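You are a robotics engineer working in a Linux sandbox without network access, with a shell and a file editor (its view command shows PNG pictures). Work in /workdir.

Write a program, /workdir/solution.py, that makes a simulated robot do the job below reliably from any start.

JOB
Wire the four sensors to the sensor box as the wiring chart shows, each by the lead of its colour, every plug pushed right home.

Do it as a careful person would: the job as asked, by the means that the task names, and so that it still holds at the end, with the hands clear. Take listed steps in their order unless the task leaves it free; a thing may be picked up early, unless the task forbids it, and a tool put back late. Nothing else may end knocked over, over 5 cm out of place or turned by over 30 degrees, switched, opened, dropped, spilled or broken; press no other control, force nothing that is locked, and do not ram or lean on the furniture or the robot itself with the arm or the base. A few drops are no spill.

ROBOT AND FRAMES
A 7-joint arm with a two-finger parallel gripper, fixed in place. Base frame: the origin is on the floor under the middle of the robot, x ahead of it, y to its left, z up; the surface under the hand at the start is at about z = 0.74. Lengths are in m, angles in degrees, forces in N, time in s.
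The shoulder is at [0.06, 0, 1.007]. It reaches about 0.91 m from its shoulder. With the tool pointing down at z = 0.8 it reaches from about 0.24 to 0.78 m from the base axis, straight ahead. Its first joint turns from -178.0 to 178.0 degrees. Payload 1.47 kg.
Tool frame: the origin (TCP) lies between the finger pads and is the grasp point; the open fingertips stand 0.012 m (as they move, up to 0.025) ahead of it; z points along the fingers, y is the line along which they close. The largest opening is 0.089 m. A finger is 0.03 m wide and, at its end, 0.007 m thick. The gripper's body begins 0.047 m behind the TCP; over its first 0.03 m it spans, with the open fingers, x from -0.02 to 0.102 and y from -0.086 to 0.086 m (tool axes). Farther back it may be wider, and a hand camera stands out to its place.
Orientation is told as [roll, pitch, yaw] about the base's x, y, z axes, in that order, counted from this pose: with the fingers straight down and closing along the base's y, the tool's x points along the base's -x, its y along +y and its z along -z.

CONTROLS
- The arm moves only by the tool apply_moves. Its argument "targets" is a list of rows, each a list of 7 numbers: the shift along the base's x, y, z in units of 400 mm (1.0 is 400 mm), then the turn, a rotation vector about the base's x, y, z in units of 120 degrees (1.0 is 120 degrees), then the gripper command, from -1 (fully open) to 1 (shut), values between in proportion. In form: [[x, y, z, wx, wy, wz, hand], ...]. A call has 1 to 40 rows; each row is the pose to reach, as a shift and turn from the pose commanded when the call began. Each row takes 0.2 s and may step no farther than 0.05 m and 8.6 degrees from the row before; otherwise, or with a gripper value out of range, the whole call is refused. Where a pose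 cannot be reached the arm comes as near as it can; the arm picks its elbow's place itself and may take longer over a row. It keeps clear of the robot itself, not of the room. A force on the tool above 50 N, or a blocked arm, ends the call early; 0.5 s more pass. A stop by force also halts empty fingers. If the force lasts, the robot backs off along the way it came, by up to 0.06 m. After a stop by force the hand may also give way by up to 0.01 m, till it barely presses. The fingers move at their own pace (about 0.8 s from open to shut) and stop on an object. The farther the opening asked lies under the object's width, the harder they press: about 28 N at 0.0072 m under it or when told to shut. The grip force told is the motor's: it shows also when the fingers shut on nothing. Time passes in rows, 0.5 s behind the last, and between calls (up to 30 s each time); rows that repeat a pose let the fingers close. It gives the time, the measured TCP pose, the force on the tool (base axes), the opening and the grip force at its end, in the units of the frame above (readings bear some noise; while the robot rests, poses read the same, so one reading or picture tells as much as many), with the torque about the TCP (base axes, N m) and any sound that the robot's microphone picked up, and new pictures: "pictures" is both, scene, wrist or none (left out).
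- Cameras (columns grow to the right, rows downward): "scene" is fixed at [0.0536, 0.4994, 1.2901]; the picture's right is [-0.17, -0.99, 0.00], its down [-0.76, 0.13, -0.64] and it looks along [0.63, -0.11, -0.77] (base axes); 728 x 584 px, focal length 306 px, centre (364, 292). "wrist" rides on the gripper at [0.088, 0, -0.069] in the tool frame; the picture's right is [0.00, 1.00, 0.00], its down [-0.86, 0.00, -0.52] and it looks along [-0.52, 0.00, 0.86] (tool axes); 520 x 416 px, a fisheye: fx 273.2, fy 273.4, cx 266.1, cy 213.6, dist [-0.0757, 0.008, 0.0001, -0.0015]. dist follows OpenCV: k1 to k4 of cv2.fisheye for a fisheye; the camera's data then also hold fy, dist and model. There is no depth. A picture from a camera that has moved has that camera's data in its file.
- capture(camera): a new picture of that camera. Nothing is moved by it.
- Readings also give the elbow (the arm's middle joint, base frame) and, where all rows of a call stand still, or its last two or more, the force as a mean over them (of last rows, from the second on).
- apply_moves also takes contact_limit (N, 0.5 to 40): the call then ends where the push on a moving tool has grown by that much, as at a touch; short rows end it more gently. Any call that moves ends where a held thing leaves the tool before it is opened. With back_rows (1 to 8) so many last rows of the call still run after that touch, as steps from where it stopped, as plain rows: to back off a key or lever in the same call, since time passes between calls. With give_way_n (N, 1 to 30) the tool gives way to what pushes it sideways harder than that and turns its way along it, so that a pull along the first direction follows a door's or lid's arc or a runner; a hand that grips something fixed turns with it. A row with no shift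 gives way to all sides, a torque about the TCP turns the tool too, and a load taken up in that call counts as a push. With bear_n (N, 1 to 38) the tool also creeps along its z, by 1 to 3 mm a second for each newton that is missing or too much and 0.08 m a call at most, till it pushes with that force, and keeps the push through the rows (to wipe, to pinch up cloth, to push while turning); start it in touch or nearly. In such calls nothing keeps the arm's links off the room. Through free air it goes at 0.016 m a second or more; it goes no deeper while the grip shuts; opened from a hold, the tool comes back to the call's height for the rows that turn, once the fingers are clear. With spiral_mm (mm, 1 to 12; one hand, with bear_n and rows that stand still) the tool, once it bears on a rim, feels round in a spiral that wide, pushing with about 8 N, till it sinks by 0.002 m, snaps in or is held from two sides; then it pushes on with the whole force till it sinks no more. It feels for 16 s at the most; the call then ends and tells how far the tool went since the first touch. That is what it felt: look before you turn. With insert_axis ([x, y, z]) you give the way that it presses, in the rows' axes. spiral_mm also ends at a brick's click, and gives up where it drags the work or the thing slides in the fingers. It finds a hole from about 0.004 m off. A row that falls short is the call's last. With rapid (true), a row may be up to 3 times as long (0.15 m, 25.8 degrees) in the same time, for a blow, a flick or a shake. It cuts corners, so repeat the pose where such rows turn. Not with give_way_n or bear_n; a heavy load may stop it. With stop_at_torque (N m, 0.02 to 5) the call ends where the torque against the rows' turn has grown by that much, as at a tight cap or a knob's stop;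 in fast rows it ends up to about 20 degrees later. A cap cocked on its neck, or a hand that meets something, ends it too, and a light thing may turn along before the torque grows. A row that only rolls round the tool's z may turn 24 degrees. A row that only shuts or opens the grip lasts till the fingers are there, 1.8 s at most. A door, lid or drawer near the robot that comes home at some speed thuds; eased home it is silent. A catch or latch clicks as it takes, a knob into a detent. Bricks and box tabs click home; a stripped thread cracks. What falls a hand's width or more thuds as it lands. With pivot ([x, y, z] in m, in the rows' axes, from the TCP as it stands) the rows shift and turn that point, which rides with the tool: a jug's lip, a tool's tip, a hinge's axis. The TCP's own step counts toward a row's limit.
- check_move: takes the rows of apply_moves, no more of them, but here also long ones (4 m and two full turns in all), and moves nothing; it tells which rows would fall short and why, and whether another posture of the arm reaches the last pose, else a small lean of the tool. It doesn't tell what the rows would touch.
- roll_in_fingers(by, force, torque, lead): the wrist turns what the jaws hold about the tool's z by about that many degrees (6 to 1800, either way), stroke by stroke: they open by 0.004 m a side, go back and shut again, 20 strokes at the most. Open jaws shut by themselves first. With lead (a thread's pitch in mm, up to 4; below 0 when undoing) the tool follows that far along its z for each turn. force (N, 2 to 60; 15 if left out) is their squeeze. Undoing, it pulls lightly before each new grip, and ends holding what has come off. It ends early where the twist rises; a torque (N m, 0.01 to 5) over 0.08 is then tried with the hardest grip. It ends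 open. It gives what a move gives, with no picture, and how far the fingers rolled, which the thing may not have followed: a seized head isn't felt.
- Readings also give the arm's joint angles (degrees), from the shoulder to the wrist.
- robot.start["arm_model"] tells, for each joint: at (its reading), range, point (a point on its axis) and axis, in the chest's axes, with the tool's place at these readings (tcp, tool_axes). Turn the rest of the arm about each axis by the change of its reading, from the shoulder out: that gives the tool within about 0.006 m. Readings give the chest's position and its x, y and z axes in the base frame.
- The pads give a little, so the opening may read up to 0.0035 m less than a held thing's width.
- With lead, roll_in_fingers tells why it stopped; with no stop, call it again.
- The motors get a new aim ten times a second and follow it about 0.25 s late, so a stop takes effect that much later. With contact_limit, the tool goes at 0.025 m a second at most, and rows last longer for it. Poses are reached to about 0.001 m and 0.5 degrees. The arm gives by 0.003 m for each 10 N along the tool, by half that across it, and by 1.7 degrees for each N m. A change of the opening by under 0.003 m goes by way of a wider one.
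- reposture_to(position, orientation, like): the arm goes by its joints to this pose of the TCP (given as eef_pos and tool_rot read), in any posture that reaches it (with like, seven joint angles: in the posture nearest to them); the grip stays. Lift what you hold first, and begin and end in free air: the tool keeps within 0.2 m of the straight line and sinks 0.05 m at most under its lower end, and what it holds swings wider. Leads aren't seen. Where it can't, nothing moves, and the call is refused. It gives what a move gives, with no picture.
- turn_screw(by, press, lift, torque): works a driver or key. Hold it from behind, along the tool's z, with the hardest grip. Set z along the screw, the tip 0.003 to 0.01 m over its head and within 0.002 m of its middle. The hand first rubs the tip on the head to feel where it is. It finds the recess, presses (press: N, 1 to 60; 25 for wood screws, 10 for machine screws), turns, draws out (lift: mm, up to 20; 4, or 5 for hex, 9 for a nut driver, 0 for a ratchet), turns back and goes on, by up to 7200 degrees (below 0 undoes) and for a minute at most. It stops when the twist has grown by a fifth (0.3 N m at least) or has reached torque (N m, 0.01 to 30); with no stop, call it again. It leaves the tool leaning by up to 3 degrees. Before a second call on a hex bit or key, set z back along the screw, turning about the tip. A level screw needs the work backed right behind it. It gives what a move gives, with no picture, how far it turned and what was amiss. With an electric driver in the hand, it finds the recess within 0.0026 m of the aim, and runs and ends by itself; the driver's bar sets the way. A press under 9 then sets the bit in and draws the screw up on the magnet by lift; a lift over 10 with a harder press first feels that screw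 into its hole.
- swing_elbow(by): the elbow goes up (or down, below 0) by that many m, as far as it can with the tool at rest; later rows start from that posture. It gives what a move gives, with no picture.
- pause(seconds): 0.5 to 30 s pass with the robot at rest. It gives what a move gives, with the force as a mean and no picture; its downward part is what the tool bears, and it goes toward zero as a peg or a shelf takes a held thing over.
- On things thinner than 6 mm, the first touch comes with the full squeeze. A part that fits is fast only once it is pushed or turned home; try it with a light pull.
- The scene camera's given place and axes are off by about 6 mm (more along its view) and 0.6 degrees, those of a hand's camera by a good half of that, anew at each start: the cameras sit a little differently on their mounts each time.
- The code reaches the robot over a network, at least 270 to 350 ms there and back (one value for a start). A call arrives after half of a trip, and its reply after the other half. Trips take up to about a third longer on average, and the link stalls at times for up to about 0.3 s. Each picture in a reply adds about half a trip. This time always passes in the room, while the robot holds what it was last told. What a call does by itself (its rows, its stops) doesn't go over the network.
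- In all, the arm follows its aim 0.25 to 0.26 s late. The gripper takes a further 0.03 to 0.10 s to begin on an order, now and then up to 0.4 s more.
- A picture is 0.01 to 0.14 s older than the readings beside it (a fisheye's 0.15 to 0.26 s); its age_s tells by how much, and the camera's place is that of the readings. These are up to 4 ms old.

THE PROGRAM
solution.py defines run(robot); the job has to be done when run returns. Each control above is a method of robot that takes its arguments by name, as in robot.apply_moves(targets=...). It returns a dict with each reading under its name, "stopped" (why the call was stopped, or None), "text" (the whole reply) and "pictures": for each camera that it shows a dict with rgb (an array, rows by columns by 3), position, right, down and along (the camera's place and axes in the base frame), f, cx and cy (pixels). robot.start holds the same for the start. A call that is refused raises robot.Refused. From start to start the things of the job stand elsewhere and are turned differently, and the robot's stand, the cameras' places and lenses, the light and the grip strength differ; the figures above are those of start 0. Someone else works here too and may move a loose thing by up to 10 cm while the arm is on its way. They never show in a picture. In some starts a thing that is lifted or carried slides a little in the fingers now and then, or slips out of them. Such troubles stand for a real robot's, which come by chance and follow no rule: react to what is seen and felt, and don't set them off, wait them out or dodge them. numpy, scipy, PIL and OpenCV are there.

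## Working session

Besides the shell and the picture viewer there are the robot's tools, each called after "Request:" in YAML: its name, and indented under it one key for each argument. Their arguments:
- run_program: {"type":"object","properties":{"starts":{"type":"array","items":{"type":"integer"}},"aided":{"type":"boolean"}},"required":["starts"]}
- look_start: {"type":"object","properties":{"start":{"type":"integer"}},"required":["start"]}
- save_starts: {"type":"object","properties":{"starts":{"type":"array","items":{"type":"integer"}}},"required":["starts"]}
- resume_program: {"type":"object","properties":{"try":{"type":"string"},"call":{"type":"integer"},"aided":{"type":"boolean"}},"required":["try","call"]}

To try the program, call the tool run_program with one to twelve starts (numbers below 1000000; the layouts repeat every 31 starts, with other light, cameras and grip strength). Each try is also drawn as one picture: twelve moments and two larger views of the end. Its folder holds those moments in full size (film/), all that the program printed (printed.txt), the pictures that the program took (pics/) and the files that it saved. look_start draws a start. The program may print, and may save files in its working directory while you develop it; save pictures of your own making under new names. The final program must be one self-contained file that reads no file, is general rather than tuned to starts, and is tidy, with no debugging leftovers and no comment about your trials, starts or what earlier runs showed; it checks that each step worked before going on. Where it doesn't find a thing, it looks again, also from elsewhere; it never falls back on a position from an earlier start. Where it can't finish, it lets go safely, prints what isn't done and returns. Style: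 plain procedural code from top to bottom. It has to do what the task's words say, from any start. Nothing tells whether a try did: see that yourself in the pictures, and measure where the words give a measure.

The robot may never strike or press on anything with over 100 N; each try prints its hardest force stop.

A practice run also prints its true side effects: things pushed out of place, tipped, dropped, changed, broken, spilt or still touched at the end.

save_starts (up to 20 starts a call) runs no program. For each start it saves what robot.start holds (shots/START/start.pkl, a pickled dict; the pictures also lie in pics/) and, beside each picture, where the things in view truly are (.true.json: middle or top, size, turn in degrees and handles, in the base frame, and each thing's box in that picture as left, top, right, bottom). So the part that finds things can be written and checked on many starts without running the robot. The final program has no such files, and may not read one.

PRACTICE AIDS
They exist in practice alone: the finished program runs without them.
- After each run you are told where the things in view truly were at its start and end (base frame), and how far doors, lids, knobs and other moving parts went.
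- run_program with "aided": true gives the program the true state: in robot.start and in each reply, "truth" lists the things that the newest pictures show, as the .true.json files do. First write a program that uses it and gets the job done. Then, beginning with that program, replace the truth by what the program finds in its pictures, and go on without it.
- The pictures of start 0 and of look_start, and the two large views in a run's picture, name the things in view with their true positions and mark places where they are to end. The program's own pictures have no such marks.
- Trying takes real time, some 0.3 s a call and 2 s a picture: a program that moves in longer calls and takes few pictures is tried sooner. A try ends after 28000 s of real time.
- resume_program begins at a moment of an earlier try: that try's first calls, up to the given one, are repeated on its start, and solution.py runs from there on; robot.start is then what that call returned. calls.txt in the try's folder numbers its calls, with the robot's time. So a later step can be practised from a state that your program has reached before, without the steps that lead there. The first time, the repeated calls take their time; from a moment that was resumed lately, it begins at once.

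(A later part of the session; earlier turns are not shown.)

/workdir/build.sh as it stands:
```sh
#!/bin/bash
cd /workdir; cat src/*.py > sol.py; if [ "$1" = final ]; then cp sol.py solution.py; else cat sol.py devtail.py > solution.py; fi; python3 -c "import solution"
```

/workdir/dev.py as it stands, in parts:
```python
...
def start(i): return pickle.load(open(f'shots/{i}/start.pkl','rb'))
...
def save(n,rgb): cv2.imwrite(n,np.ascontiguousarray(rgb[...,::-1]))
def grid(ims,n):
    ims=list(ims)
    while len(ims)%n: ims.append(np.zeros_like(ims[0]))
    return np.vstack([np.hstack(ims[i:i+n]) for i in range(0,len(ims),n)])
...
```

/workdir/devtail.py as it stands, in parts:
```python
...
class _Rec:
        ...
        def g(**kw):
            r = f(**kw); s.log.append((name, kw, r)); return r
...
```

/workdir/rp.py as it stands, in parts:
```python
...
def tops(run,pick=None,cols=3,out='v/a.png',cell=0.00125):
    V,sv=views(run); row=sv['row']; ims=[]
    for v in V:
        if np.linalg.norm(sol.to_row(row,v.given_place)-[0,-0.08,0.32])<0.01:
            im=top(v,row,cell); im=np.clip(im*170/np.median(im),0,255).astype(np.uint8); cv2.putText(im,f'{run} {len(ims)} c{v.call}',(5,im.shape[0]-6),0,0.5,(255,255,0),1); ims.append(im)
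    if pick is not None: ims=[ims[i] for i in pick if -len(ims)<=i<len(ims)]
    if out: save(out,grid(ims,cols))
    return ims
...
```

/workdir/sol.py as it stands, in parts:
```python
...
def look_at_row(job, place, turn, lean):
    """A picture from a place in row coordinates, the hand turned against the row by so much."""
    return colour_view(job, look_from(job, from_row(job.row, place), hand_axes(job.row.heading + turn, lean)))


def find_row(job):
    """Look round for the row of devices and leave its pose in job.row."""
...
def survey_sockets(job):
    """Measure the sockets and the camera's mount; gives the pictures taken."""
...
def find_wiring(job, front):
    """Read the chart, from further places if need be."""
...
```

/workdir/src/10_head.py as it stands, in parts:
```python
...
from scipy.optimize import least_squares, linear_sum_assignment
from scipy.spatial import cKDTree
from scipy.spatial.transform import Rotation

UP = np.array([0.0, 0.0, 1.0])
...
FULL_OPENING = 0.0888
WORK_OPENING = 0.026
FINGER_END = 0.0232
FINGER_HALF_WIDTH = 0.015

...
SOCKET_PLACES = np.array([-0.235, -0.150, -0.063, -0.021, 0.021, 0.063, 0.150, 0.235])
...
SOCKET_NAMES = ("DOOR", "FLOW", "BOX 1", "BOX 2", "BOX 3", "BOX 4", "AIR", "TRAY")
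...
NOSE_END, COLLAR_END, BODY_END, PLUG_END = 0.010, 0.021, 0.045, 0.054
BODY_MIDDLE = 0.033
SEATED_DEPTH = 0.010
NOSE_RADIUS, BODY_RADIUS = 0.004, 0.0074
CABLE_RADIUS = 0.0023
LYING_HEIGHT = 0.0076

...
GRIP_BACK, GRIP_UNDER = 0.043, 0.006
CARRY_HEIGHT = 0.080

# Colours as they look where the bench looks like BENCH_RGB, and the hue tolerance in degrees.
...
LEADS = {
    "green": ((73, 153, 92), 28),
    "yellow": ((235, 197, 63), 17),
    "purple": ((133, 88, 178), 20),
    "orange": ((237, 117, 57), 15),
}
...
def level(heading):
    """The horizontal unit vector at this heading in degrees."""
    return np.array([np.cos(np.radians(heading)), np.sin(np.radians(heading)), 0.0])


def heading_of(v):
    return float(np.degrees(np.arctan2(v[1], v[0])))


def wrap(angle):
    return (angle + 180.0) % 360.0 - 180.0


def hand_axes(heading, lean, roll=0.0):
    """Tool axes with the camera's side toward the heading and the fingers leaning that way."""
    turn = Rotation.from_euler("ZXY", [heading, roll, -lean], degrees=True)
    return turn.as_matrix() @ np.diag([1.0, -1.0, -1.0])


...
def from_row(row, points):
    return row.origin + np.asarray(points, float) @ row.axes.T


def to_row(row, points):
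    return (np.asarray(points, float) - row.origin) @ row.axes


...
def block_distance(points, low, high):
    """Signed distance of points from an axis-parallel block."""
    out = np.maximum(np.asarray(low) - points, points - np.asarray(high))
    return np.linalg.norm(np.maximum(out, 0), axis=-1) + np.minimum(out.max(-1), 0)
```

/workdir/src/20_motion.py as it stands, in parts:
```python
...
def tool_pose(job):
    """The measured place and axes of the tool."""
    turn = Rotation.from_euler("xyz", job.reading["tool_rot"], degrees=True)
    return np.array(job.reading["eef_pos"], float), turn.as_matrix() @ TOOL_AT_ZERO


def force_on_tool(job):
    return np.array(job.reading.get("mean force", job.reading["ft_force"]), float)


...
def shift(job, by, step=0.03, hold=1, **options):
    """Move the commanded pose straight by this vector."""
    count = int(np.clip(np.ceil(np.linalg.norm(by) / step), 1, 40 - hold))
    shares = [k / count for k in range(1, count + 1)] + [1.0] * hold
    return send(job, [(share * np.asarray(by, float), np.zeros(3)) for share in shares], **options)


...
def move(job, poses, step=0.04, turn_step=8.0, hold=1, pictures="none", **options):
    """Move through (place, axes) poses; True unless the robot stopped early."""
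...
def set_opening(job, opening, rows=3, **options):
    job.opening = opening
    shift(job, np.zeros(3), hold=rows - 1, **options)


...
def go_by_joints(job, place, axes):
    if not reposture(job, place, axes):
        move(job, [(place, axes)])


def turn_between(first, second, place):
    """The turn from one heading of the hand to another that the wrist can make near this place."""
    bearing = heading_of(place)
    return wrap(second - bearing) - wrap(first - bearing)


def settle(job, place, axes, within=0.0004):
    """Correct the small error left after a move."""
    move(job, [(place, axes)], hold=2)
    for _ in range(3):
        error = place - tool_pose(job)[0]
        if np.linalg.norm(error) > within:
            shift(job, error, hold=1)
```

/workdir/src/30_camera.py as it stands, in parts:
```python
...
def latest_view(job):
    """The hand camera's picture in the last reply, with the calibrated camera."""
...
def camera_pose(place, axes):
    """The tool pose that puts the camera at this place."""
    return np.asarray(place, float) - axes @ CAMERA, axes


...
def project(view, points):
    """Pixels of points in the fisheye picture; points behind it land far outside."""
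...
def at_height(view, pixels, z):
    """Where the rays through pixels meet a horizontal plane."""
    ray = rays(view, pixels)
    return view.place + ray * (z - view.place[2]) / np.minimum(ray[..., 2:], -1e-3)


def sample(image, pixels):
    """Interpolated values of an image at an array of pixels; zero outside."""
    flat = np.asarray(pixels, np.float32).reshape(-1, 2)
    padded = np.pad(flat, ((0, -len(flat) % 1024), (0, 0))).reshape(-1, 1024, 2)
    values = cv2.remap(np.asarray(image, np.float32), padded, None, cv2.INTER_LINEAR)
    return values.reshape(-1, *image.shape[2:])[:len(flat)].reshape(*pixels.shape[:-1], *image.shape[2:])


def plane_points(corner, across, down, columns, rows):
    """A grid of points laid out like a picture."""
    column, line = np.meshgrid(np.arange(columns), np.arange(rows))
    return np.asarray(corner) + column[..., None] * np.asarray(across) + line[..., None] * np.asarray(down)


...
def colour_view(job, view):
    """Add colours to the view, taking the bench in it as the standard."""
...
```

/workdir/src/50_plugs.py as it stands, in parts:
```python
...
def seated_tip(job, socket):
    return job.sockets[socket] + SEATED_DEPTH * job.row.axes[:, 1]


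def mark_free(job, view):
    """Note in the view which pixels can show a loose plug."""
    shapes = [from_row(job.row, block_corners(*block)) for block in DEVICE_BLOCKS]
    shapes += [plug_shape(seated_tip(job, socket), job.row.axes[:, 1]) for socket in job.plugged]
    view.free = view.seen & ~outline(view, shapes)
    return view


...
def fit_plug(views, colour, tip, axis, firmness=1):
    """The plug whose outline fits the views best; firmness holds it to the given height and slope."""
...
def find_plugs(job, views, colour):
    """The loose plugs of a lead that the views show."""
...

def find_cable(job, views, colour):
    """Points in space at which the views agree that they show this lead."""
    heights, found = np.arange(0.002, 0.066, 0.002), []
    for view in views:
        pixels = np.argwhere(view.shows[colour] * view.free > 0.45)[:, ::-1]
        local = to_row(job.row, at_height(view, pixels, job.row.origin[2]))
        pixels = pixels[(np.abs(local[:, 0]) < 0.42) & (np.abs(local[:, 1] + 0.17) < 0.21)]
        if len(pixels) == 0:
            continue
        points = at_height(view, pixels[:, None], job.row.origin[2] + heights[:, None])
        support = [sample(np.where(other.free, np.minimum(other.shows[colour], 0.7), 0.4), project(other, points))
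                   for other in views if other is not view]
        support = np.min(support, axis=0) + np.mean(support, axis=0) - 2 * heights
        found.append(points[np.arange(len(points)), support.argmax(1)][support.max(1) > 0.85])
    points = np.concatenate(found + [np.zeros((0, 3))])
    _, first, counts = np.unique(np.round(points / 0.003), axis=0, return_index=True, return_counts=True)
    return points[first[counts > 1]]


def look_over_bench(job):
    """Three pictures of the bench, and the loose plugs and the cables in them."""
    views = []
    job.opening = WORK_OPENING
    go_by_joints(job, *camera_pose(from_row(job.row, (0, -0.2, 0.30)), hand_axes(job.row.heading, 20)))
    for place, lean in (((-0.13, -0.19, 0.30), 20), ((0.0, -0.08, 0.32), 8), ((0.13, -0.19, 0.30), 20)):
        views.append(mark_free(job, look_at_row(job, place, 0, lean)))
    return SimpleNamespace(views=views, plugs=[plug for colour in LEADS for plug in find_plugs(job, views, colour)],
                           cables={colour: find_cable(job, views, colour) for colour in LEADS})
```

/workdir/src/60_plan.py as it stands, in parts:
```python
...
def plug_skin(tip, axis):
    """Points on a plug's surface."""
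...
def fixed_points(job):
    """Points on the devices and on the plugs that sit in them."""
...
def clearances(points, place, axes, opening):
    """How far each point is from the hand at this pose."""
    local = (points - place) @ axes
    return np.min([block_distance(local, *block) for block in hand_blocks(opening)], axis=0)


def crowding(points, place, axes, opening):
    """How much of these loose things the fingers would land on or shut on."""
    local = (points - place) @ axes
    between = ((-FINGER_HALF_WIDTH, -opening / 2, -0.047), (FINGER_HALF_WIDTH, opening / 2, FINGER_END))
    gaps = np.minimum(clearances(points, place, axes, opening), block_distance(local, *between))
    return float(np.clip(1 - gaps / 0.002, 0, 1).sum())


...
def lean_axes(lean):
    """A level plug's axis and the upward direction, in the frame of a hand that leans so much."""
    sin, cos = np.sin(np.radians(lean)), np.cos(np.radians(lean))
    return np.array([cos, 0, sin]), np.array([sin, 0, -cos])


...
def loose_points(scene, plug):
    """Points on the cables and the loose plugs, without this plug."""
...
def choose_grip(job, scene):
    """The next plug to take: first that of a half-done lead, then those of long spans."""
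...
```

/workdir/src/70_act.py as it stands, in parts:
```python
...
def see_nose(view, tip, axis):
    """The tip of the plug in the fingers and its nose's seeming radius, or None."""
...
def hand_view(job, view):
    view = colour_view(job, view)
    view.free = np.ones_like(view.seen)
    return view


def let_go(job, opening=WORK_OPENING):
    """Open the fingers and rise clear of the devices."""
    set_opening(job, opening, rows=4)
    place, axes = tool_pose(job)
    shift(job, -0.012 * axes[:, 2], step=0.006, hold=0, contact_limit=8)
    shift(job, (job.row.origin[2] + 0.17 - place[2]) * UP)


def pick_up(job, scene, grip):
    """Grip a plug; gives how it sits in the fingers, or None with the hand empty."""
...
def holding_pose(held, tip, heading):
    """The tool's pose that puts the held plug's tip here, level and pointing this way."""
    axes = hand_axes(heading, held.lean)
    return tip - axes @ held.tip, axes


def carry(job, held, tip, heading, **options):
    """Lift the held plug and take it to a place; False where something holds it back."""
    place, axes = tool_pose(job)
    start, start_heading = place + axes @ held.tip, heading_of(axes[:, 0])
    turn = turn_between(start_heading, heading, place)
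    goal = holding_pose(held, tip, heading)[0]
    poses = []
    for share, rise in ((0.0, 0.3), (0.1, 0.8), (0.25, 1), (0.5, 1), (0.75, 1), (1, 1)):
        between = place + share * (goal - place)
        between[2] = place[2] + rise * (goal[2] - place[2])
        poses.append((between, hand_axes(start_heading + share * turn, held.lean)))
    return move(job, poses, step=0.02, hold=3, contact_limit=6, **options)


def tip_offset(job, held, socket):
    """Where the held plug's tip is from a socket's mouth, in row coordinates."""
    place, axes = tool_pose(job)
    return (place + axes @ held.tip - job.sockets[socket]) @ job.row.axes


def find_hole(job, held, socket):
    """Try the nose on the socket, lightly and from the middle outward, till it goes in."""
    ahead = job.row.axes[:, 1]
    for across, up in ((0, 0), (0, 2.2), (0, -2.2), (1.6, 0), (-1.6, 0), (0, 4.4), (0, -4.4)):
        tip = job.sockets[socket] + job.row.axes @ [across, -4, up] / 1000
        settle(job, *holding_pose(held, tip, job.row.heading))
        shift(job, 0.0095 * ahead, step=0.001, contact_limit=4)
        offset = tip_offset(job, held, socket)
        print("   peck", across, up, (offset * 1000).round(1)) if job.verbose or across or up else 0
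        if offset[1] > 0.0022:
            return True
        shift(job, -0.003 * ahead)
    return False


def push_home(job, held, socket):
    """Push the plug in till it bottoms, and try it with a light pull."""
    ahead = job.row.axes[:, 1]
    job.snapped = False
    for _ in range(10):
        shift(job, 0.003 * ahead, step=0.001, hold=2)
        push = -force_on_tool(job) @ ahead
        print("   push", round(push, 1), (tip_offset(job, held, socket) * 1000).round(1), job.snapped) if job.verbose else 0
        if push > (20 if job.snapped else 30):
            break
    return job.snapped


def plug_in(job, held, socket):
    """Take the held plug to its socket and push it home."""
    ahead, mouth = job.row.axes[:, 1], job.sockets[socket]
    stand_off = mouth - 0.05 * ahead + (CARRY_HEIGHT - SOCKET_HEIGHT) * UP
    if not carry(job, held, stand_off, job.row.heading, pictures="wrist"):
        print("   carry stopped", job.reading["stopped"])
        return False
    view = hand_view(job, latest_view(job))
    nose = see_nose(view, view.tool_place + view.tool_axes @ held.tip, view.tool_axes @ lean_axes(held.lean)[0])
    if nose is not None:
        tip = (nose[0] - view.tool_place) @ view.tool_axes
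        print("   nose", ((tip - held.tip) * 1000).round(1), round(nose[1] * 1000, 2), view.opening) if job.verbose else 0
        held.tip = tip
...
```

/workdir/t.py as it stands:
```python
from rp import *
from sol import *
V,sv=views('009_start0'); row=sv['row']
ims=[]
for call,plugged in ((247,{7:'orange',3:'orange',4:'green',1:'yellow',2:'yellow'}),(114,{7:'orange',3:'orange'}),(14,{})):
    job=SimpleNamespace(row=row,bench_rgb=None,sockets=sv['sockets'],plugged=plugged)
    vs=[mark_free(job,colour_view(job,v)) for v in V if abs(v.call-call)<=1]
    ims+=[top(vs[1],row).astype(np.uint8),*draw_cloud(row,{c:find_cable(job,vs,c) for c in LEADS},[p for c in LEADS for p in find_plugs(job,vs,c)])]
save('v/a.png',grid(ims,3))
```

View /workdir/v/a.png

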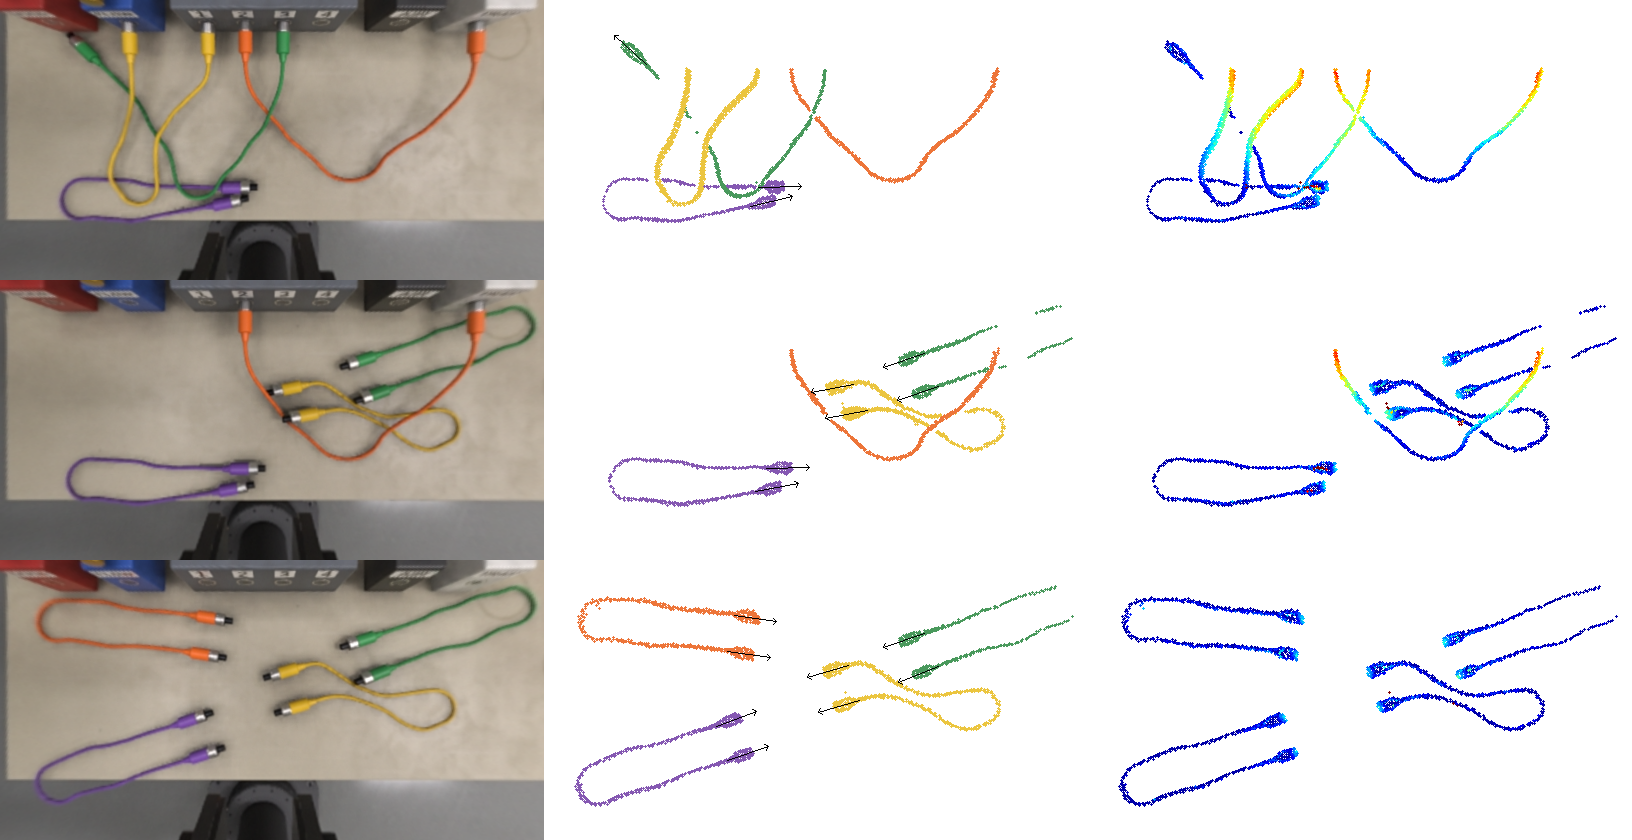

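```bash
cd /workdir && python3 - <<'EOF'
s=open('src/10_head.py').read()
s=s.replace('''from scipy.spatial import cKDTree
''','''from scipy.sparse.csgraph import dijkstra, minimum_spanning_tree
from scipy.spatial.distance import cdist
''').replace('''CABLE_RADIUS = 0.0023
''','''CABLE_RADIUS, CABLE_LENGTH = 0.0023, 0.41
''').replace('''CARRY_HEIGHT = 0.080
''','''STAND_OFF = np.array([0.0, -0.05, 0.04])
''')
open('src/10_head.py','w').write(s)

s=open('src/50_plugs.py').read()
a=s.index('def find_cable'); b=s.index('def look_over_bench')
s=s[:a]+'''def find_cable(job, views, colour, plugs):
    """Points in space at which the views agree that they show this lead, apart from its plugs."""
    heights, found = np.arange(0.002, 0.066, 0.002), [np.zeros((0, 3))]
    for view in views:
        pixels = np.argwhere(view.shows[colour] * view.free > 0.4)[:, ::-1]
        local = to_row(job.row, at_height(view, pixels, job.row.origin[2]))
        pixels = pixels[(np.abs(local[:, 0] + 0.03) < 0.38) & (np.abs(local[:, 1] + 0.17) < 0.21)]
        if len(pixels) == 0:
            continue
        points = at_height(view, pixels[:, None], job.row.origin[2] + heights[:, None])
        support = sum(sample(np.where(other.free, np.minimum(other.shows[colour], 0.7), 0.25), project(other, points))
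                      for other in views if other is not view) - 3 * heights
        found.append(points[np.arange(len(points)), support.argmax(1)][support.max(1) > 0.62])
    points = np.concatenate(found)
    _, first, counts = np.unique(np.round(points / 0.003), axis=0, return_index=True, return_counts=True)
    points = points[first[counts > 1]]
    for plug in plugs:
        if plug.colour == colour:
            back = np.clip((plug.tip - points) @ plug.axis, 0, BODY_END)
            points = points[np.linalg.norm((points - plug.tip + back[:, None] * plug.axis)[:, :2], axis=1) > 0.011]
    return points[(cdist(points, points) < 0.007).sum(1) > 2]


def is_seated(job, views, socket):
    """Whether the views show the lead's plug in this socket, with no gap."""
    colour, ahead = job.plugged[socket], job.row.axes[:, 1]
    views = [SimpleNamespace(**{**vars(view), "free": view.seen}) for view in views]
    plug = fit_plug(views, colour, seated_tip(job, socket), ahead, firmness=10)
    offset = (plug.tip - seated_tip(job, socket)) @ job.row.axes
    job.seat[socket] = (round(offset[1] * 1000, 1), round(plug.score, 2))
    return plug.score > 0.35 and offset[1] > -0.003


def look_over_bench(job):
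    """Three pictures of the bench, and the loose plugs and the cables in them."""
    job.opening = WORK_OPENING
    go_by_joints(job, *camera_pose(from_row(job.row, (-0.13, -0.19, 0.30)), hand_axes(job.row.heading, 20)))
    views = [look_at_row(job, place, 0, lean)
             for place, lean in (((-0.13, -0.19, 0.30), 20), ((0.0, -0.08, 0.32), 8), ((0.13, -0.19, 0.30), 20))]
    job.plugged = {socket: colour for socket, colour in job.plugged.items() if is_seated(job, views, socket)}
    views = [mark_free(job, view) for view in views]
    plugs = [plug for colour in LEADS for plug in find_plugs(job, views, colour)]
    return SimpleNamespace(views=views, plugs=plugs,
                           cables={colour: find_cable(job, views, colour, plugs) for colour in LEADS})
'''
open('src/50_plugs.py','w').write(s)

s=open('src/60_plan.py').read()
s+='''

def tether(job, colour):
    """Where the cable leaves the lead's plug that is in, or None."""
    for socket, plugged in job.plugged.items():
        if plugged == colour:
            return seated_tip(job, socket) - PLUG_END * job.row.axes[:, 1]
    return None


def along_cable(points, start):
    """For each point of a cable the length of cable between it and the start."""
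    gaps = cdist(*[np.vstack([start, points])] * 2)
    links = np.maximum(np.where(gaps < 0.010, gaps, 0), minimum_spanning_tree(gaps).toarray())
    return dijkstra(links, directed=False, indices=0)[1:]


def plan_cable_grip(job, scene, colour):
    """Where to take a lead by its cable, as near as may be to a loose plug; None where nowhere."""
    points, anchor = scene.cables[colour], tether(job, colour)
    if len(points) < 10:
        return None
    ends = [plug.tip - PLUG_END * plug.axis for plug in scene.plugs if plug.colour == colour]
    if ends:
        from_plug = np.min([along_cable(points, end) for end in ends], axis=0)
    elif anchor is not None:
        from_plug = np.maximum(CABLE_LENGTH - along_cable(points, anchor), 0)
    else:
        from_plug = along_cable(points, points[np.linalg.norm(points - points.mean(0), axis=1).argmax()])
    fixed, loose, grips = fixed_points(job), loose_points(scene, None), []
    for index in np.argsort(from_plug)[::3]:
        section = np.linalg.norm(points - points[index], axis=1) < 0.016
        if section.sum() < 7 or np.ptp(from_plug[section]) < 0.02:
            continue
        middle = points[section].mean(0)
        _, spread, ways = np.linalg.svd(points[section] - middle, full_matrices=False)
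        way = -ways[0] * np.sign((points[section] - middle) @ ways[0] @ from_plug[section])
        local = to_row(job.row, middle)
        if spread[1] > 0.35 * spread[0] or abs(way[2]) > 0.45 or (anchor is not None and from_plug[index] > 0.27):
            continue
        near = loose[np.linalg.norm(loose - middle, axis=1) < 0.08]
        beside = np.linalg.norm(np.cross(near - middle, way), axis=1) > 0.007
        for sign in (1, -1):
            axes = hand_axes(heading_of(sign * way), 0)
            place = middle + (FINGER_END + max(0.0005 - local[2], -0.007)) * UP
            if (abs(wrap(heading_of(sign * way) - heading_of(place))) < 169
                    and clearances(fixed[np.linalg.norm(fixed - middle, axis=1) < 0.2], place, axes,
                                   CABLE_OPENING).min(initial=1) > 0.004):
                tried = sum(np.linalg.norm(middle - spot) < 0.02 for spot in job.missed)
                cost = (0.5 * crowding(near[beside], place, axes, CABLE_OPENING) + 40 * abs(from_plug[index] - 0.03)
                        + (sign < 0) + 10 * tried)
                grips.append(SimpleNamespace(colour=colour, middle=middle, place=place, axes=axes, sign=sign,
                                             from_plug=from_plug[index], cost=cost))
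    return min(grips, key=lambda grip: grip.cost, default=None)


def free_place(job, scene, colour, reach, slack, flipped=False):
    """Where to put down a lead, held this far behind its plug's middle, so that the plug lies clear.

    Gives the place for the part that is held and the plug's heading.
    """
    others = np.concatenate([points for other, points in scene.cables.items() if other != colour]
                            + [plug_skin(plug.tip, plug.axis)[::5] for plug in scene.plugs if plug.colour != colour]
                            + [seated_tip(job, socket)[None] - BODY_END * job.row.axes[:, 1] for socket in job.plugged]
                            + [np.reshape(job.laid, (-1, 3)), job.row.origin[None]])
    others, anchor = to_row(job.row, others), tether(job, colour)
    goal = np.mean([SOCKET_PLACES[socket] for socket in job.wiring[colour] if socket not in job.plugged])
    spots = plane_points([-0.24, -0.085, 0], [0.01, 0, 0], [0, -0.01, 0], 52, 11).reshape(-1, 3)
    best_score, best = -np.inf, None
    for turn in (0, 30, -30, 60, -60, 90, -90):
        way = level(90 + turn)
        held = spots - reach * way
        room = np.min([cdist((spots + k * way)[:, :2], others[:, :2]) - 0.6 * others[:, 2] for k in (-0.012, 0.012)],
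                      axis=(0, 2))
        score = np.minimum(room, 0.04) - 0.02 * np.abs(spots[:, 0] - goal) - abs(turn) / 20000
        score -= np.maximum(block_distance(held, (-0.26, -0.2, -1), (0.27, -0.06, 1)), 0)
        if anchor is not None:
            score -= np.maximum(np.linalg.norm(from_row(job.row, held) - anchor, axis=1) + 0.06 - slack, 0)
        heading = job.row.heading + turn
        if score.max() > best_score and not (flipped and abs(turn) < 60):
            best_score, best = score.max(), (from_row(job.row, held[score.argmax()]), heading, spots[score.argmax()])
    job.laid.append(from_row(job.row, best[2]))
    return best[:2]
'''
open('src/60_plan.py','w').write(s)
s=open('src/10_head.py').read()
s=s.replace('''WORK_OPENING = 0.026
''','''WORK_OPENING = 0.026
CABLE_OPENING = 0.018
''')
open('src/10_head.py','w').write(s)

s=open('src/70_act.py').read()
a=s.index('def carry'); b=s.index('def tip_offset')
s=s[:a]+'''def carry(job, colour, slack, goal, heading, lean, **options):
    """Lift the lead over the others and bring the hand to a place; False where something holds it back.

    slack is the length of cable between the fingers and the lead's other plug.
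    """
    place, axes = tool_pose(job)
    start_heading, anchor = heading_of(axes[:, 0]), tether(job, colour)
    start_lean = np.degrees(np.arcsin(axes[2, 0]))
    turn = turn_between(start_heading, heading, place)
    poses = [(place + 0.025 * UP, axes)]
    for share, turned in ((0.1, 0), (0.25, 0.1), (0.5, 0.4), (0.75, 0.7), (1, 1)):
        between = place + share * (goal - place)
        height = 0.30
        if anchor is not None:
            away = np.linalg.norm((between - anchor)[:2]) + 0.08
            height = np.clip(np.sqrt(max(slack ** 2 - away ** 2, 0)), 0.105, 0.17)
        between[2] = job.row.origin[2] + (min(height, 0.12) if turned == 0 else height)
        poses.append((between, hand_axes(start_heading + turned * turn, start_lean + turned * (lean - start_lean))))
    return move(job, [*poses, (goal, hand_axes(heading, lean))], step=0.025, hold=3, contact_limit=6, **options)


def put_down(job, opening=WORK_OPENING):
    """Lower what the fingers hold till it rests, and let go."""
    place, axes = tool_pose(job)
    lowest = (place + axes @ [-FINGER_HALF_WIDTH, 0, FINGER_END])[2]
    shift(job, (job.row.origin[2] + 0.004 - lowest) * UP, step=0.005, contact_limit=3)
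    let_go(job, opening)


def lay_plug(job, scene, held):
    """Put the held plug down on a free part of the bench."""
    spot, heading = free_place(job, scene, held.colour, 0.0, CABLE_LENGTH)
    place, axes = holding_pose(held, spot + BODY_MIDDLE * level(heading) + 0.06 * UP, heading)
    carry(job, held.colour, CABLE_LENGTH, place, heading, held.lean)
    put_down(job)


def lay_out(job, scene, grip):
    """Take a lead by its cable and lay it so that its plug can be gripped."""
    go_by_joints(job, grip.place + 0.15 * UP, grip.axes)
    job.opening = CABLE_OPENING
    settle(job, grip.place + 0.05 * UP, grip.axes, within=0.001)
    if not move(job, [(grip.place, grip.axes)], step=0.005, contact_limit=3):
        shift(job, 0.0005 * UP)
    set_opening(job, 0.0, rows=5)
    print("   cable", job.reading["gripper_width"], round((tool_pose(job)[0] - grip.place)[2] * 1000, 1))
    if not 0.0008 < job.reading["gripper_width"] < 0.007:
        job.missed.append(grip.middle)
        let_go(job)
        return
    slack = CABLE_LENGTH - grip.from_plug
    spot, heading = free_place(job, scene, grip.colour, grip.from_plug + PLUG_END - BODY_MIDDLE, slack, grip.sign < 0)
    hover = spot + 0.5 * min(grip.from_plug, 0.1) * level(heading) + (0.08 + grip.from_plug / 2) * UP
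    heading += 180 * (grip.sign < 0)
    if carry(job, grip.colour, slack, hover, heading, 0):
        move(job, [(spot + 0.05 * UP, hand_axes(heading, 0))], step=0.01, contact_limit=4)
    put_down(job)


'''+s[b:]
a=s.index('def find_hole')
s=s[:a]+'''def find_hole(job, held, socket):
    """Try the nose on the socket, from the middle outward, till it goes in."""
    ahead = job.row.axes[:, 1]
    for across, up in ((0, 0.2), (0, 1.9), (0, -1.5), (1.5, 0.2), (-1.5, 0.2), (0, 3.6), (0, -3.2), (0, 5.3), (0, -4.9)):
        tip = job.sockets[socket] + job.row.axes @ [across, -3.5, up] / 1000
        settle(job, *holding_pose(held, tip, job.row.heading))
        shift(job, 0.010 * ahead, step=0.001, contact_limit=7)
        offset = tip_offset(job, held, socket)
        print("   peck", across, up, (offset * 1000).round(1)) if job.verbose or across or up != 0.2 or offset[1] < 0.0028 else 0
        if offset[1] > 0.0018:
            return np.array([across, 0, up]) / 1000
        shift(job, -0.004 * ahead)
    return None


def push_home(job, held, socket, line):
    """Push the plug along the line on which it went in till it snaps in and bottoms."""
    ahead = job.row.axes[:, 1]
    job.snapped = False
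    for _ in range(12):
        drift = (tip_offset(job, held, socket) - line) * [1, 0, 1]
        shift(job, 0.003 * ahead - 0.7 * job.row.axes @ drift, step=0.001, hold=2)
        push, depth = -force_on_tool(job) @ ahead, tip_offset(job, held, socket)[1]
        if push > (18 if job.snapped else 32):
            break
    print("   push", _, round(push, 1), (tip_offset(job, held, socket) * 1000).round(1), job.snapped) if job.verbose or not job.snapped else 0
    shift(job, -0.0003 * push * ahead)
    return job.snapped or (push > 18 and depth > SEATED_DEPTH - 0.001)


def plug_in(job, held, socket):
    """Take the held plug to its socket and push it home; False with the plug still loose."""
    ahead, mouth = job.row.axes[:, 1], job.sockets[socket]
    place = holding_pose(held, mouth + job.row.axes @ STAND_OFF, job.row.heading)[0]
    if not carry(job, held.colour, CABLE_LENGTH, place, job.row.heading, held.lean, pictures="wrist"):
        print("   carry stopped", job.reading["stopped"])
        return False
    view = hand_view(job, latest_view(job))
    nose = see_nose(view, view.tool_place + view.tool_axes @ held.tip, view.tool_axes @ lean_axes(held.lean)[0])
    if nose is not None:
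        tip = (nose[0] - view.tool_place) @ view.tool_axes
        print("   nose", ((tip - held.tip) * 1000).round(1), round(nose[1] * 1000, 2), view.opening) if job.verbose or np.linalg.norm(tip - held.tip) > 0.0015 else 0
        held.tip = tip
    else:
        print("   no nose", view.opening)
    if view.opening < 0.012:
        return False
    move(job, [holding_pose(held, mouth - 0.008 * ahead, job.row.heading)], step=0.01, contact_limit=6)
    line = find_hole(job, held, socket)
    if line is not None and push_home(job, held, socket, line):
        return True
    shift(job, -0.03 * ahead, step=0.003)
    return False
'''
open('src/70_act.py','w').write(s)
EOF
cat > src/90_run.py <<'EOF'


def run(robot):
    job = SimpleNamespace(robot=robot, reading=robot.start, opening=FULL_OPENING, snapped=False, mount=np.zeros(6),
                          plugged={}, missed=[], laid=[], verbose=False, seat={})
    find_row(job)
    views = survey_sockets(job)
    job.robot.saved = dict(row=job.row, mount=job.mount, sockets=job.sockets)
    job.wiring = find_wiring(job, views[0])
    for _ in range(16):
        scene = look_over_bench(job)
        if len(job.plugged) == 8:
            break
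        grip = choose_grip(job, scene)
        unfinished = sorted((colour for colour in LEADS if list(job.plugged.values()).count(colour) < 2),
                            key=lambda colour: colour not in job.plugged.values())
        if grip is None or (unfinished[0] in job.plugged.values() and grip.plug.colour not in job.plugged.values()):
            cable = plan_cable_grip(job, scene, unfinished[0])
            if cable is not None:
                print(_, "cable", cable.colour, (to_row(job.row, cable.middle) * 1000).round(), round(cable.from_plug, 3), cable.sign, round(cable.cost, 1))
                lay_out(job, scene, cable)
                continue
        if grip is None:
            break
        print(_, grip.plug.colour, SOCKET_NAMES[grip.socket], (to_row(job.row, grip.plug.middle) * 1000).round(), round(wrap(heading_of(grip.plug.axis) - job.row.heading)), round(grip.cost, 1), grip.lean, grip.turn)
        held = pick_up(job, scene, grip)
        if held is None:
            print("   not picked")
            continue
        if plug_in(job, held, grip.socket):
            job.plugged[grip.socket] = held.colour
            let_go(job)
        elif job.reading["gripper_width"] > 0.003:
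            lay_plug(job, scene, held)
        else:
            let_go(job)
    print(len(job.plugged), [float(x[0]) for x in job.seat.values()], min(x[1] for x in job.seat.values()))
EOF
./build.sh; sed -i 's/find_cable(job,vs,c) for/find_cable(job,vs,c,[p for c in LEADS for p in find_plugs(job,vs,c)]) for/' t.py; cat >> t.py <<'EOF'
job=SimpleNamespace(row=row,bench_rgb=None,sockets=sv['sockets'],plugged={7:'orange',3:'orange',4:'green',1:'yellow',2:'yellow'},seat={},missed=[],laid=[],wiring={'green': (0, 4), 'yellow': (1, 2), 'purple': (6, 5), 'orange': (7, 3)})
vs=[mark_free(job,colour_view(job,v)) for v in V[-3:]]
print([is_seated(job,vs,s) for s in job.plugged],job.seat)
plugs=[p for c in LEADS for p in find_plugs(job,vs,c)]
scene=SimpleNamespace(views=vs,plugs=plugs,cables={c:find_cable(job,vs,c,plugs) for c in LEADS})
import time
for c in ('green','purple'):
    t=time.time(); g=plan_cable_grip(job,scene,c); print(to_row(row,g.middle),g.sign,g.from_plug,g.cost,heading_of(g.axes[:,0])-45,time.time()-t)
    sp,h=free_place(job,scene,c,g.from_plug+0.021,0.41-g.from_plug,g.sign<0); print(to_row(row,sp),h-45,time.time()-t)
EOF
python3 t.py
```

```text
[np.True_, np.True_, np.True_, np.True_, np.True_] {7: (np.float64(0.1), np.float64(0.63)), 3: (np.float64(0.5), np.float64(0.72)), 4: (np.float64(-0.3), np.float64(0.74)), 1: (np.float64(-0.2), np.float64(0.68)), 2: (np.float64(-1.2), np.float64(0.74))}
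[-0.04073399 -0.16885567  0.018     ] 1 0.26852907258610825 10.548948185553263 -223.82692922254338 0.3195769786834717
[ 0.04952907 -0.085       0.        ] 89.92211331169818 0.4251589775085449
[-0.1064604  -0.22458076  0.00423529] 1 0.03602514777191965 0.3703934976272273 -78.8041723252849 0.22988653182983398
[ 0.11       -0.14202515  0.        ] -0.07788668830183099 0.31749629974365234
```

View /workdir/v/a.png

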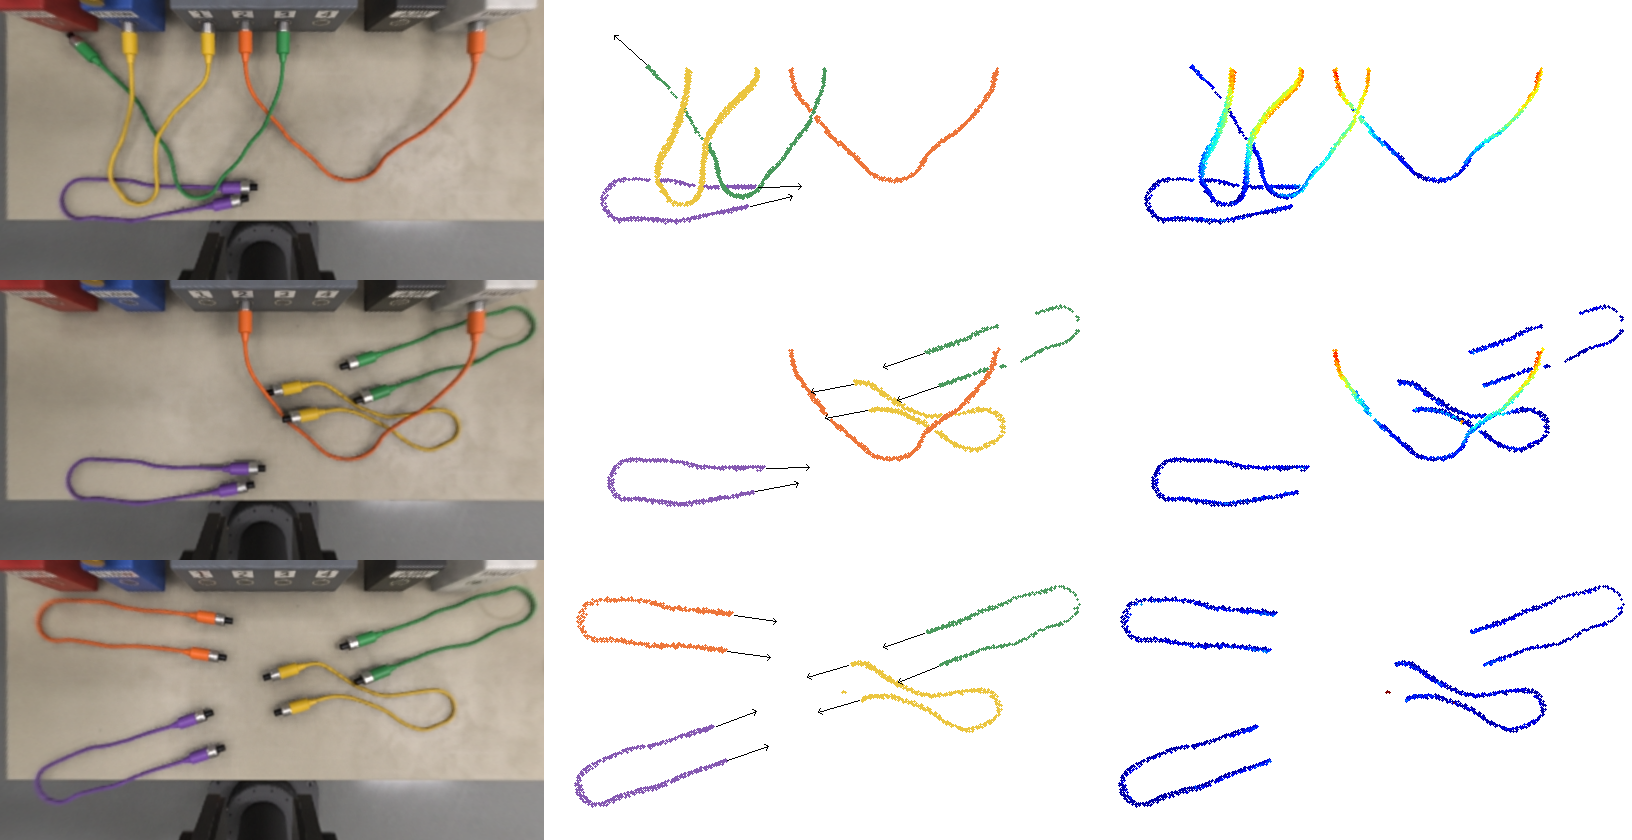

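Request:
run_program:
  starts: [0,15,10,20]

```text
start 0: the program ran to its end; ended at 944 s after 313 calls; force stops 0; side effects: none; picture: runs/010_start0/film.png
truly, at the start (base frame, m): green lead middle [0.638, 0.274, 0.743]; green plug middle [0.515, 0.307, 0.747], turned -114.0 degrees; green plug middle [0.532, 0.349, 0.747], turned 65.0 degrees; yellow lead middle [0.503, 0.276, 0.743]; yellow plug middle [0.416, 0.348, 0.747], turned -121.0 degrees; yellow plug middle [0.438, 0.389, 0.747], turned 63.0 degrees; purple lead middle [0.193, 0.463, 0.743]; purple plug middle [0.295, 0.386, 0.747], turned -116.0 degrees; purple plug middle [0.315, 0.427, 0.747], turned -116.0 degrees; orange lead middle [0.324, 0.586, 0.743]; orange plug middle [0.383, 0.473, 0.747], turned -152.0 degrees; orange plug middle [0.421, 0.5, 0.747], turned -145.0 degrees
truly, at the end (base frame, m): green lead middle [0.328, 0.465, 0.76]; green plug middle [0.313, 0.631, 0.78], turned -19.0 degrees; green plug middle [0.494, 0.45, 0.78], turned 136.0 degrees; yellow lead middle [0.345, 0.437, 0.766]; yellow plug middle [0.373, 0.571, 0.78], turned 134.0 degrees; yellow plug middle [0.435, 0.51, 0.78], turned -177.0 degrees; purple lead middle [0.461, 0.318, 0.769]; purple plug middle [0.585, 0.359, 0.78], turned -40.0 degrees; purple plug middle [0.524, 0.421, 0.78], turned 137.0 degrees; orange lead middle [0.479, 0.314, 0.769]; orange plug middle [0.645, 0.299, 0.78], turned -48.0 degrees; orange plug middle [0.465, 0.48, 0.78], turned 135.0 degrees; blue case middle [0.714, 0.113, 0.748], turned -42.0 degrees; orange case middle [0.799, 0.198, 0.748], turned -49.0 degrees
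truly, parts that move: brown mailer left inner wall turns from 90 (shut) to 0 (open) degrees: -0 at the start, -0 to -0 on the way, -0 at the end; brown mailer left wall top turns from 90 (shut) to 0 (open) degrees: -0 at the start, -0 to -0 on the way, -0 at the end
0 green DOOR [ 143. -102.    8.] 112 0.0 20 0
1 cable green [-164. -184.    6.] 0.048 1 2.2
   cable 0.0041 1.2
2 green BOX 3 [-133. -155.    8.] -56 0.0 20 0
   peck 0 0.2 [-0.   0.8  0.7]
   peck 0 1.9 [-0.   3.3  0.6]
3 orange TRAY [-80. -78.   8.] -98 0.0 20 0
4 orange BOX 2 [401.  -9.   5.] 78 0.0 20 0
   not picked
5 orange BOX 2 [396. -13.   9.] 82 0.0 20 0
   not picked
6 cable orange [  67. -132.   33.] 0.093 1 3.0
   cable 0.0038 1.0
7 orange BOX 2 [-77. -87.  10.] 60 0.0 20 0
8 purple AIR [ -82. -220.    8.] -84 0.0 20 0
9 purple BOX 4 [ -37. -224.    9.] 87 0.0 20 0
10 cable yellow [ 160. -185.    4.] 0.11 1 3.2
   cable 0.0041 1.4
11 yellow FLOW [ -99. -170.    7.] 27 2.0 20 0
12 cable yellow [  30. -210.    4.] 0.042 1 0.5
   cable 0.0039 1.3
13 cable yellow [-111. -210.    4.] 0.063 1 1.3
   cable 0.004 1.4
14 yellow BOX 1 [-225. -150.    6.] 17 0.0 20 0
8 [0.3, -1.0, -0.4, 0.1, -0.8, 0.4, 0.5, -0.1] 0.61
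cpu 45

start 15: the program ran to its end; ended at 527 s after 185 calls; force stops 0; side effects: st yellow lead a on the floor; st yellow lead b on the floor; picture: runs/010_start15/film.png
truly, at the start (base frame, m): green lead middle [0.541, 0.33, 0.744]; green plug middle [0.46, 0.401, 0.747], turned -121.0 degrees; green plug middle [0.483, 0.441, 0.747], turned 60.0 degrees; yellow lead middle [0.56, 0.266, 0.743]; yellow plug middle [0.433, 0.278, 0.747], turned 81.0 degrees; yellow plug middle [0.445, 0.322, 0.748], turned -14.0 degrees; purple lead middle [0.174, 0.51, 0.743]; purple plug middle [0.27, 0.424, 0.747], turned 60.0 degrees; purple plug middle [0.294, 0.463, 0.747], turned 61.0 degrees; orange lead middle [0.232, 0.572, 0.743]; orange plug middle [0.344, 0.51, 0.747], turned 73.0 degrees; orange plug middle [0.359, 0.553, 0.747], turned 72.0 degrees
truly, at the end (base frame, m): green lead middle [0.288, 0.512, 0.759]; green plug middle [0.278, 0.667, 0.78], turned -34.0 degrees; green plug middle [0.459, 0.486, 0.78], turned 127.0 degrees; purple lead middle [0.436, 0.336, 0.76]; purple plug middle [0.55, 0.395, 0.78], turned 136.0 degrees; purple plug middle [0.489, 0.456, 0.78], turned -45.0 degrees; orange lead middle [0.445, 0.35, 0.761]; orange plug middle [0.61, 0.335, 0.78], turned 146.0 degrees; orange plug middle [0.429, 0.515, 0.78], turned 135.0 degrees; blue case middle [0.679, 0.148, 0.748], turned -42.0 degrees; orange case middle [0.764, 0.233, 0.748], turned -49.0 degrees
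truly, parts that move: brown mailer left inner wall turns from 90 (shut) to 0 (open) degrees: -0 at the start, -0 to -0 on the way, -0 at the end; brown mailer left wall top turns from 90 (shut) to 0 (open) degrees: -0 at the start, -0 to -0 on the way, -0 at the end
0 green DOOR [ 87. -74.   8.] 104 0.0 20 0
1 green BOX 3 [ -16. -145.    7.] -50 0.0 20 0
2 orange TRAY [-83. -83.   7.] -63 0.0 20 0
3 orange BOX 2 [-11. -67.  24.] 52 1.0 30 0
4 purple AIR [ -82. -204.    7.] -82 0.0 20 0
5 cable purple [ -31. -155.    6.] 0.031 1 0.0
   cable 0.0036 1.4
6 purple BOX 4 [ 87. -84.   7.] 0 0.0 20 0
6 [0.6, 0.2, 0.4, 0.5, 0.2, 0.8] 0.64
cpu 20

start 10: the program ran to its end; ended at 784 s after 269 calls; force stops 0; side effects: none; picture: runs/010_start10/film.png
truly, at the start (base frame, m): green lead middle [0.593, 0.262, 0.743]; green plug middle [0.503, 0.354, 0.747], turned -149.0 degrees; green plug middle [0.541, 0.379, 0.747], turned 36.0 degrees; yellow lead middle [0.566, 0.128, 0.743]; yellow plug middle [0.461, 0.203, 0.747], turned 48.0 degrees; yellow plug middle [0.494, 0.235, 0.747], turned 45.0 degrees; purple lead middle [0.374, 0.425, 0.743]; purple plug middle [0.392, 0.298, 0.747], turned 20.0 degrees; purple plug middle [0.436, 0.313, 0.747], turned 25.0 degrees; orange lead middle [0.334, 0.588, 0.743]; orange plug middle [0.374, 0.469, 0.747], turned -150.0 degrees; orange plug middle [0.416, 0.488, 0.747], turned 25.0 degrees
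truly, at the end (base frame, m): green lead middle [0.363, 0.43, 0.761]; green plug middle [0.349, 0.596, 0.779], turned 82.0 degrees; green plug middle [0.529, 0.415, 0.781], turned 142.0 degrees; yellow lead middle [0.352, 0.418, 0.761]; yellow plug middle [0.409, 0.536, 0.78], turned -38.0 degrees; yellow plug middle [0.47, 0.474, 0.78], turned -43.0 degrees; purple lead middle [0.505, 0.265, 0.758]; purple plug middle [0.621, 0.323, 0.78], turned -42.0 degrees; purple plug middle [0.559, 0.385, 0.78], turned 146.0 degrees; orange lead middle [0.513, 0.282, 0.769]; orange plug middle [0.5, 0.445, 0.781], turned -55.0 degrees; orange plug middle [0.681, 0.264, 0.781], turned 141.0 degrees; blue case middle [0.75, 0.078, 0.748], turned -42.0 degrees; orange case middle [0.834, 0.163, 0.748], turned -49.0 degrees
truly, parts that move: brown mailer left inner wall turns from 90 (shut) to 0 (open) degrees: -0 at the start, -0 to -0 on the way, -0 at the end; brown mailer left wall top turns from 90 (shut) to 0 (open) degrees: -0 at the start, -0 to -0 on the way, -0 at the end
0 green DOOR [ 52. -80.   7.] 79 0.0 20 0
1 green BOX 3 [-84. -38.  10.] -25 1.1 20 0
2 yellow FLOW [ 129. -216.    9.] 89 0.0 20 0
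3 cable yellow [-138. -215.    4.] 0.128 1 3.9
   cable 0.004 3.0
4 yellow BOX 1 [  78. -109.    8.] -69 0.0 20 0
5 purple AIR [   5. -203.    9.] -120 0.0 20 0
   no nose 0.0149
6 purple BOX 4 [ 84. -65.   8.] 12 0.0 20 0
7 cable orange [-113.  -66.    4.] 0.026 -1 1.6
   cable 0.0041 2.0
8 orange TRAY [   8. -170.    8.] -55 1.5 20 0
   peck 0 0.2 [ 0.2  0.2 -0.9]
   peck 0 1.9 [ 0.3  3.4 -0.2]
9 orange BOX 2 [ -57. -127.   26.] -83 4.3 30 0
   not picked
10 orange BOX 2 [ -76. -125.   12.] 75 0.0 20 0
8 [-0.9, -1.2, -0.7, -0.8, -0.5, 0.1, -0.2, -0.9] 0.6
cpu 37

start 20: the program ran to its end; ended at 391 s after 126 calls; force stops 0; side effects: st yellow lead a on the floor; st yellow lead b on the floor; st purple lead a on the floor; st purple lead b on the floor; picture: runs/010_start20/film.png
truly, at the start (base frame, m): green lead middle [0.694, 0.113, 0.745]; green plug middle [0.631, 0.224, 0.747], turned 21.0 degrees; green plug middle [0.678, 0.242, 0.747], turned 13.0 degrees; yellow lead middle [0.706, 0.085, 0.745]; yellow plug middle [0.578, 0.111, 0.748], turned 66.0 degrees; yellow plug middle [0.601, 0.154, 0.748], turned -19.0 degrees; purple lead middle [0.303, 0.418, 0.745]; purple plug middle [0.377, 0.311, 0.748], turned -66.0 degrees; purple plug middle [0.399, 0.34, 0.748], turned 16.0 degrees; orange lead middle [0.396, 0.354, 0.743]; orange plug middle [0.496, 0.273, 0.747], turned -119.0 degrees; orange plug middle [0.518, 0.314, 0.747], turned 60.0 degrees
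truly, at the end (base frame, m): green lead middle [0.437, 0.365, 0.763]; green plug middle [0.419, 0.525, 0.78], turned -43.0 degrees; green plug middle [0.6, 0.344, 0.78], turned -45.0 degrees; yellow lead middle [0.412, 0.002, 0.005]; yellow plug middle [0.519, 0.071, 0.007], turned -50.0 degrees; yellow plug middle [0.504, 0.084, 0.007], turned 121.0 degrees; purple lead middle [0.321, 0.107, 0.003]; purple plug middle [0.336, 0.23, 0.008], turned -167.0 degrees; purple plug middle [0.311, 0.235, 0.008], turned 177.0 degrees; orange lead middle [0.586, 0.209, 0.761]; orange plug middle [0.752, 0.193, 0.78], turned -85.0 degrees; orange plug middle [0.571, 0.374, 0.78], turned -91.0 degrees; blue case middle [0.82, 0.007, 0.748], turned -42.0 degrees; orange case middle [0.905, 0.092, 0.748], turned -49.0 degrees
truly, parts that move: brown mailer left inner wall turns from 90 (shut) to 0 (open) degrees: -0 at the start, -0 to -0 on the way, -0 at the end
0 green DOOR [134. -83.   7.] 66 0.0 20 0
1 cable green [-202. -223.    6.] 0.157 1 5.1
   cable 0.0041 8.1
2 green BOX 3 [  26. -127.   11.] -68 1.4 20 0
3 orange TRAY [ -13. -151.    7.] -74 0.0 20 0
4 orange BOX 2 [ 80. -89.   8.] 36 0.0 20 0
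4 [-0.7, -1.1, -0.3, -0.6] 0.68
cpu 17
```

```bash
cd /workdir && python3 -c "
from rp import *
a=tops('010_start15',out=None,cell=0.0017)+tops('010_start20',out=None,cell=0.0017)+tops('010_start0',out=None,cell=0.0017)
save('v/a.png',grid(a,4))"
```

```text
(no output)
```

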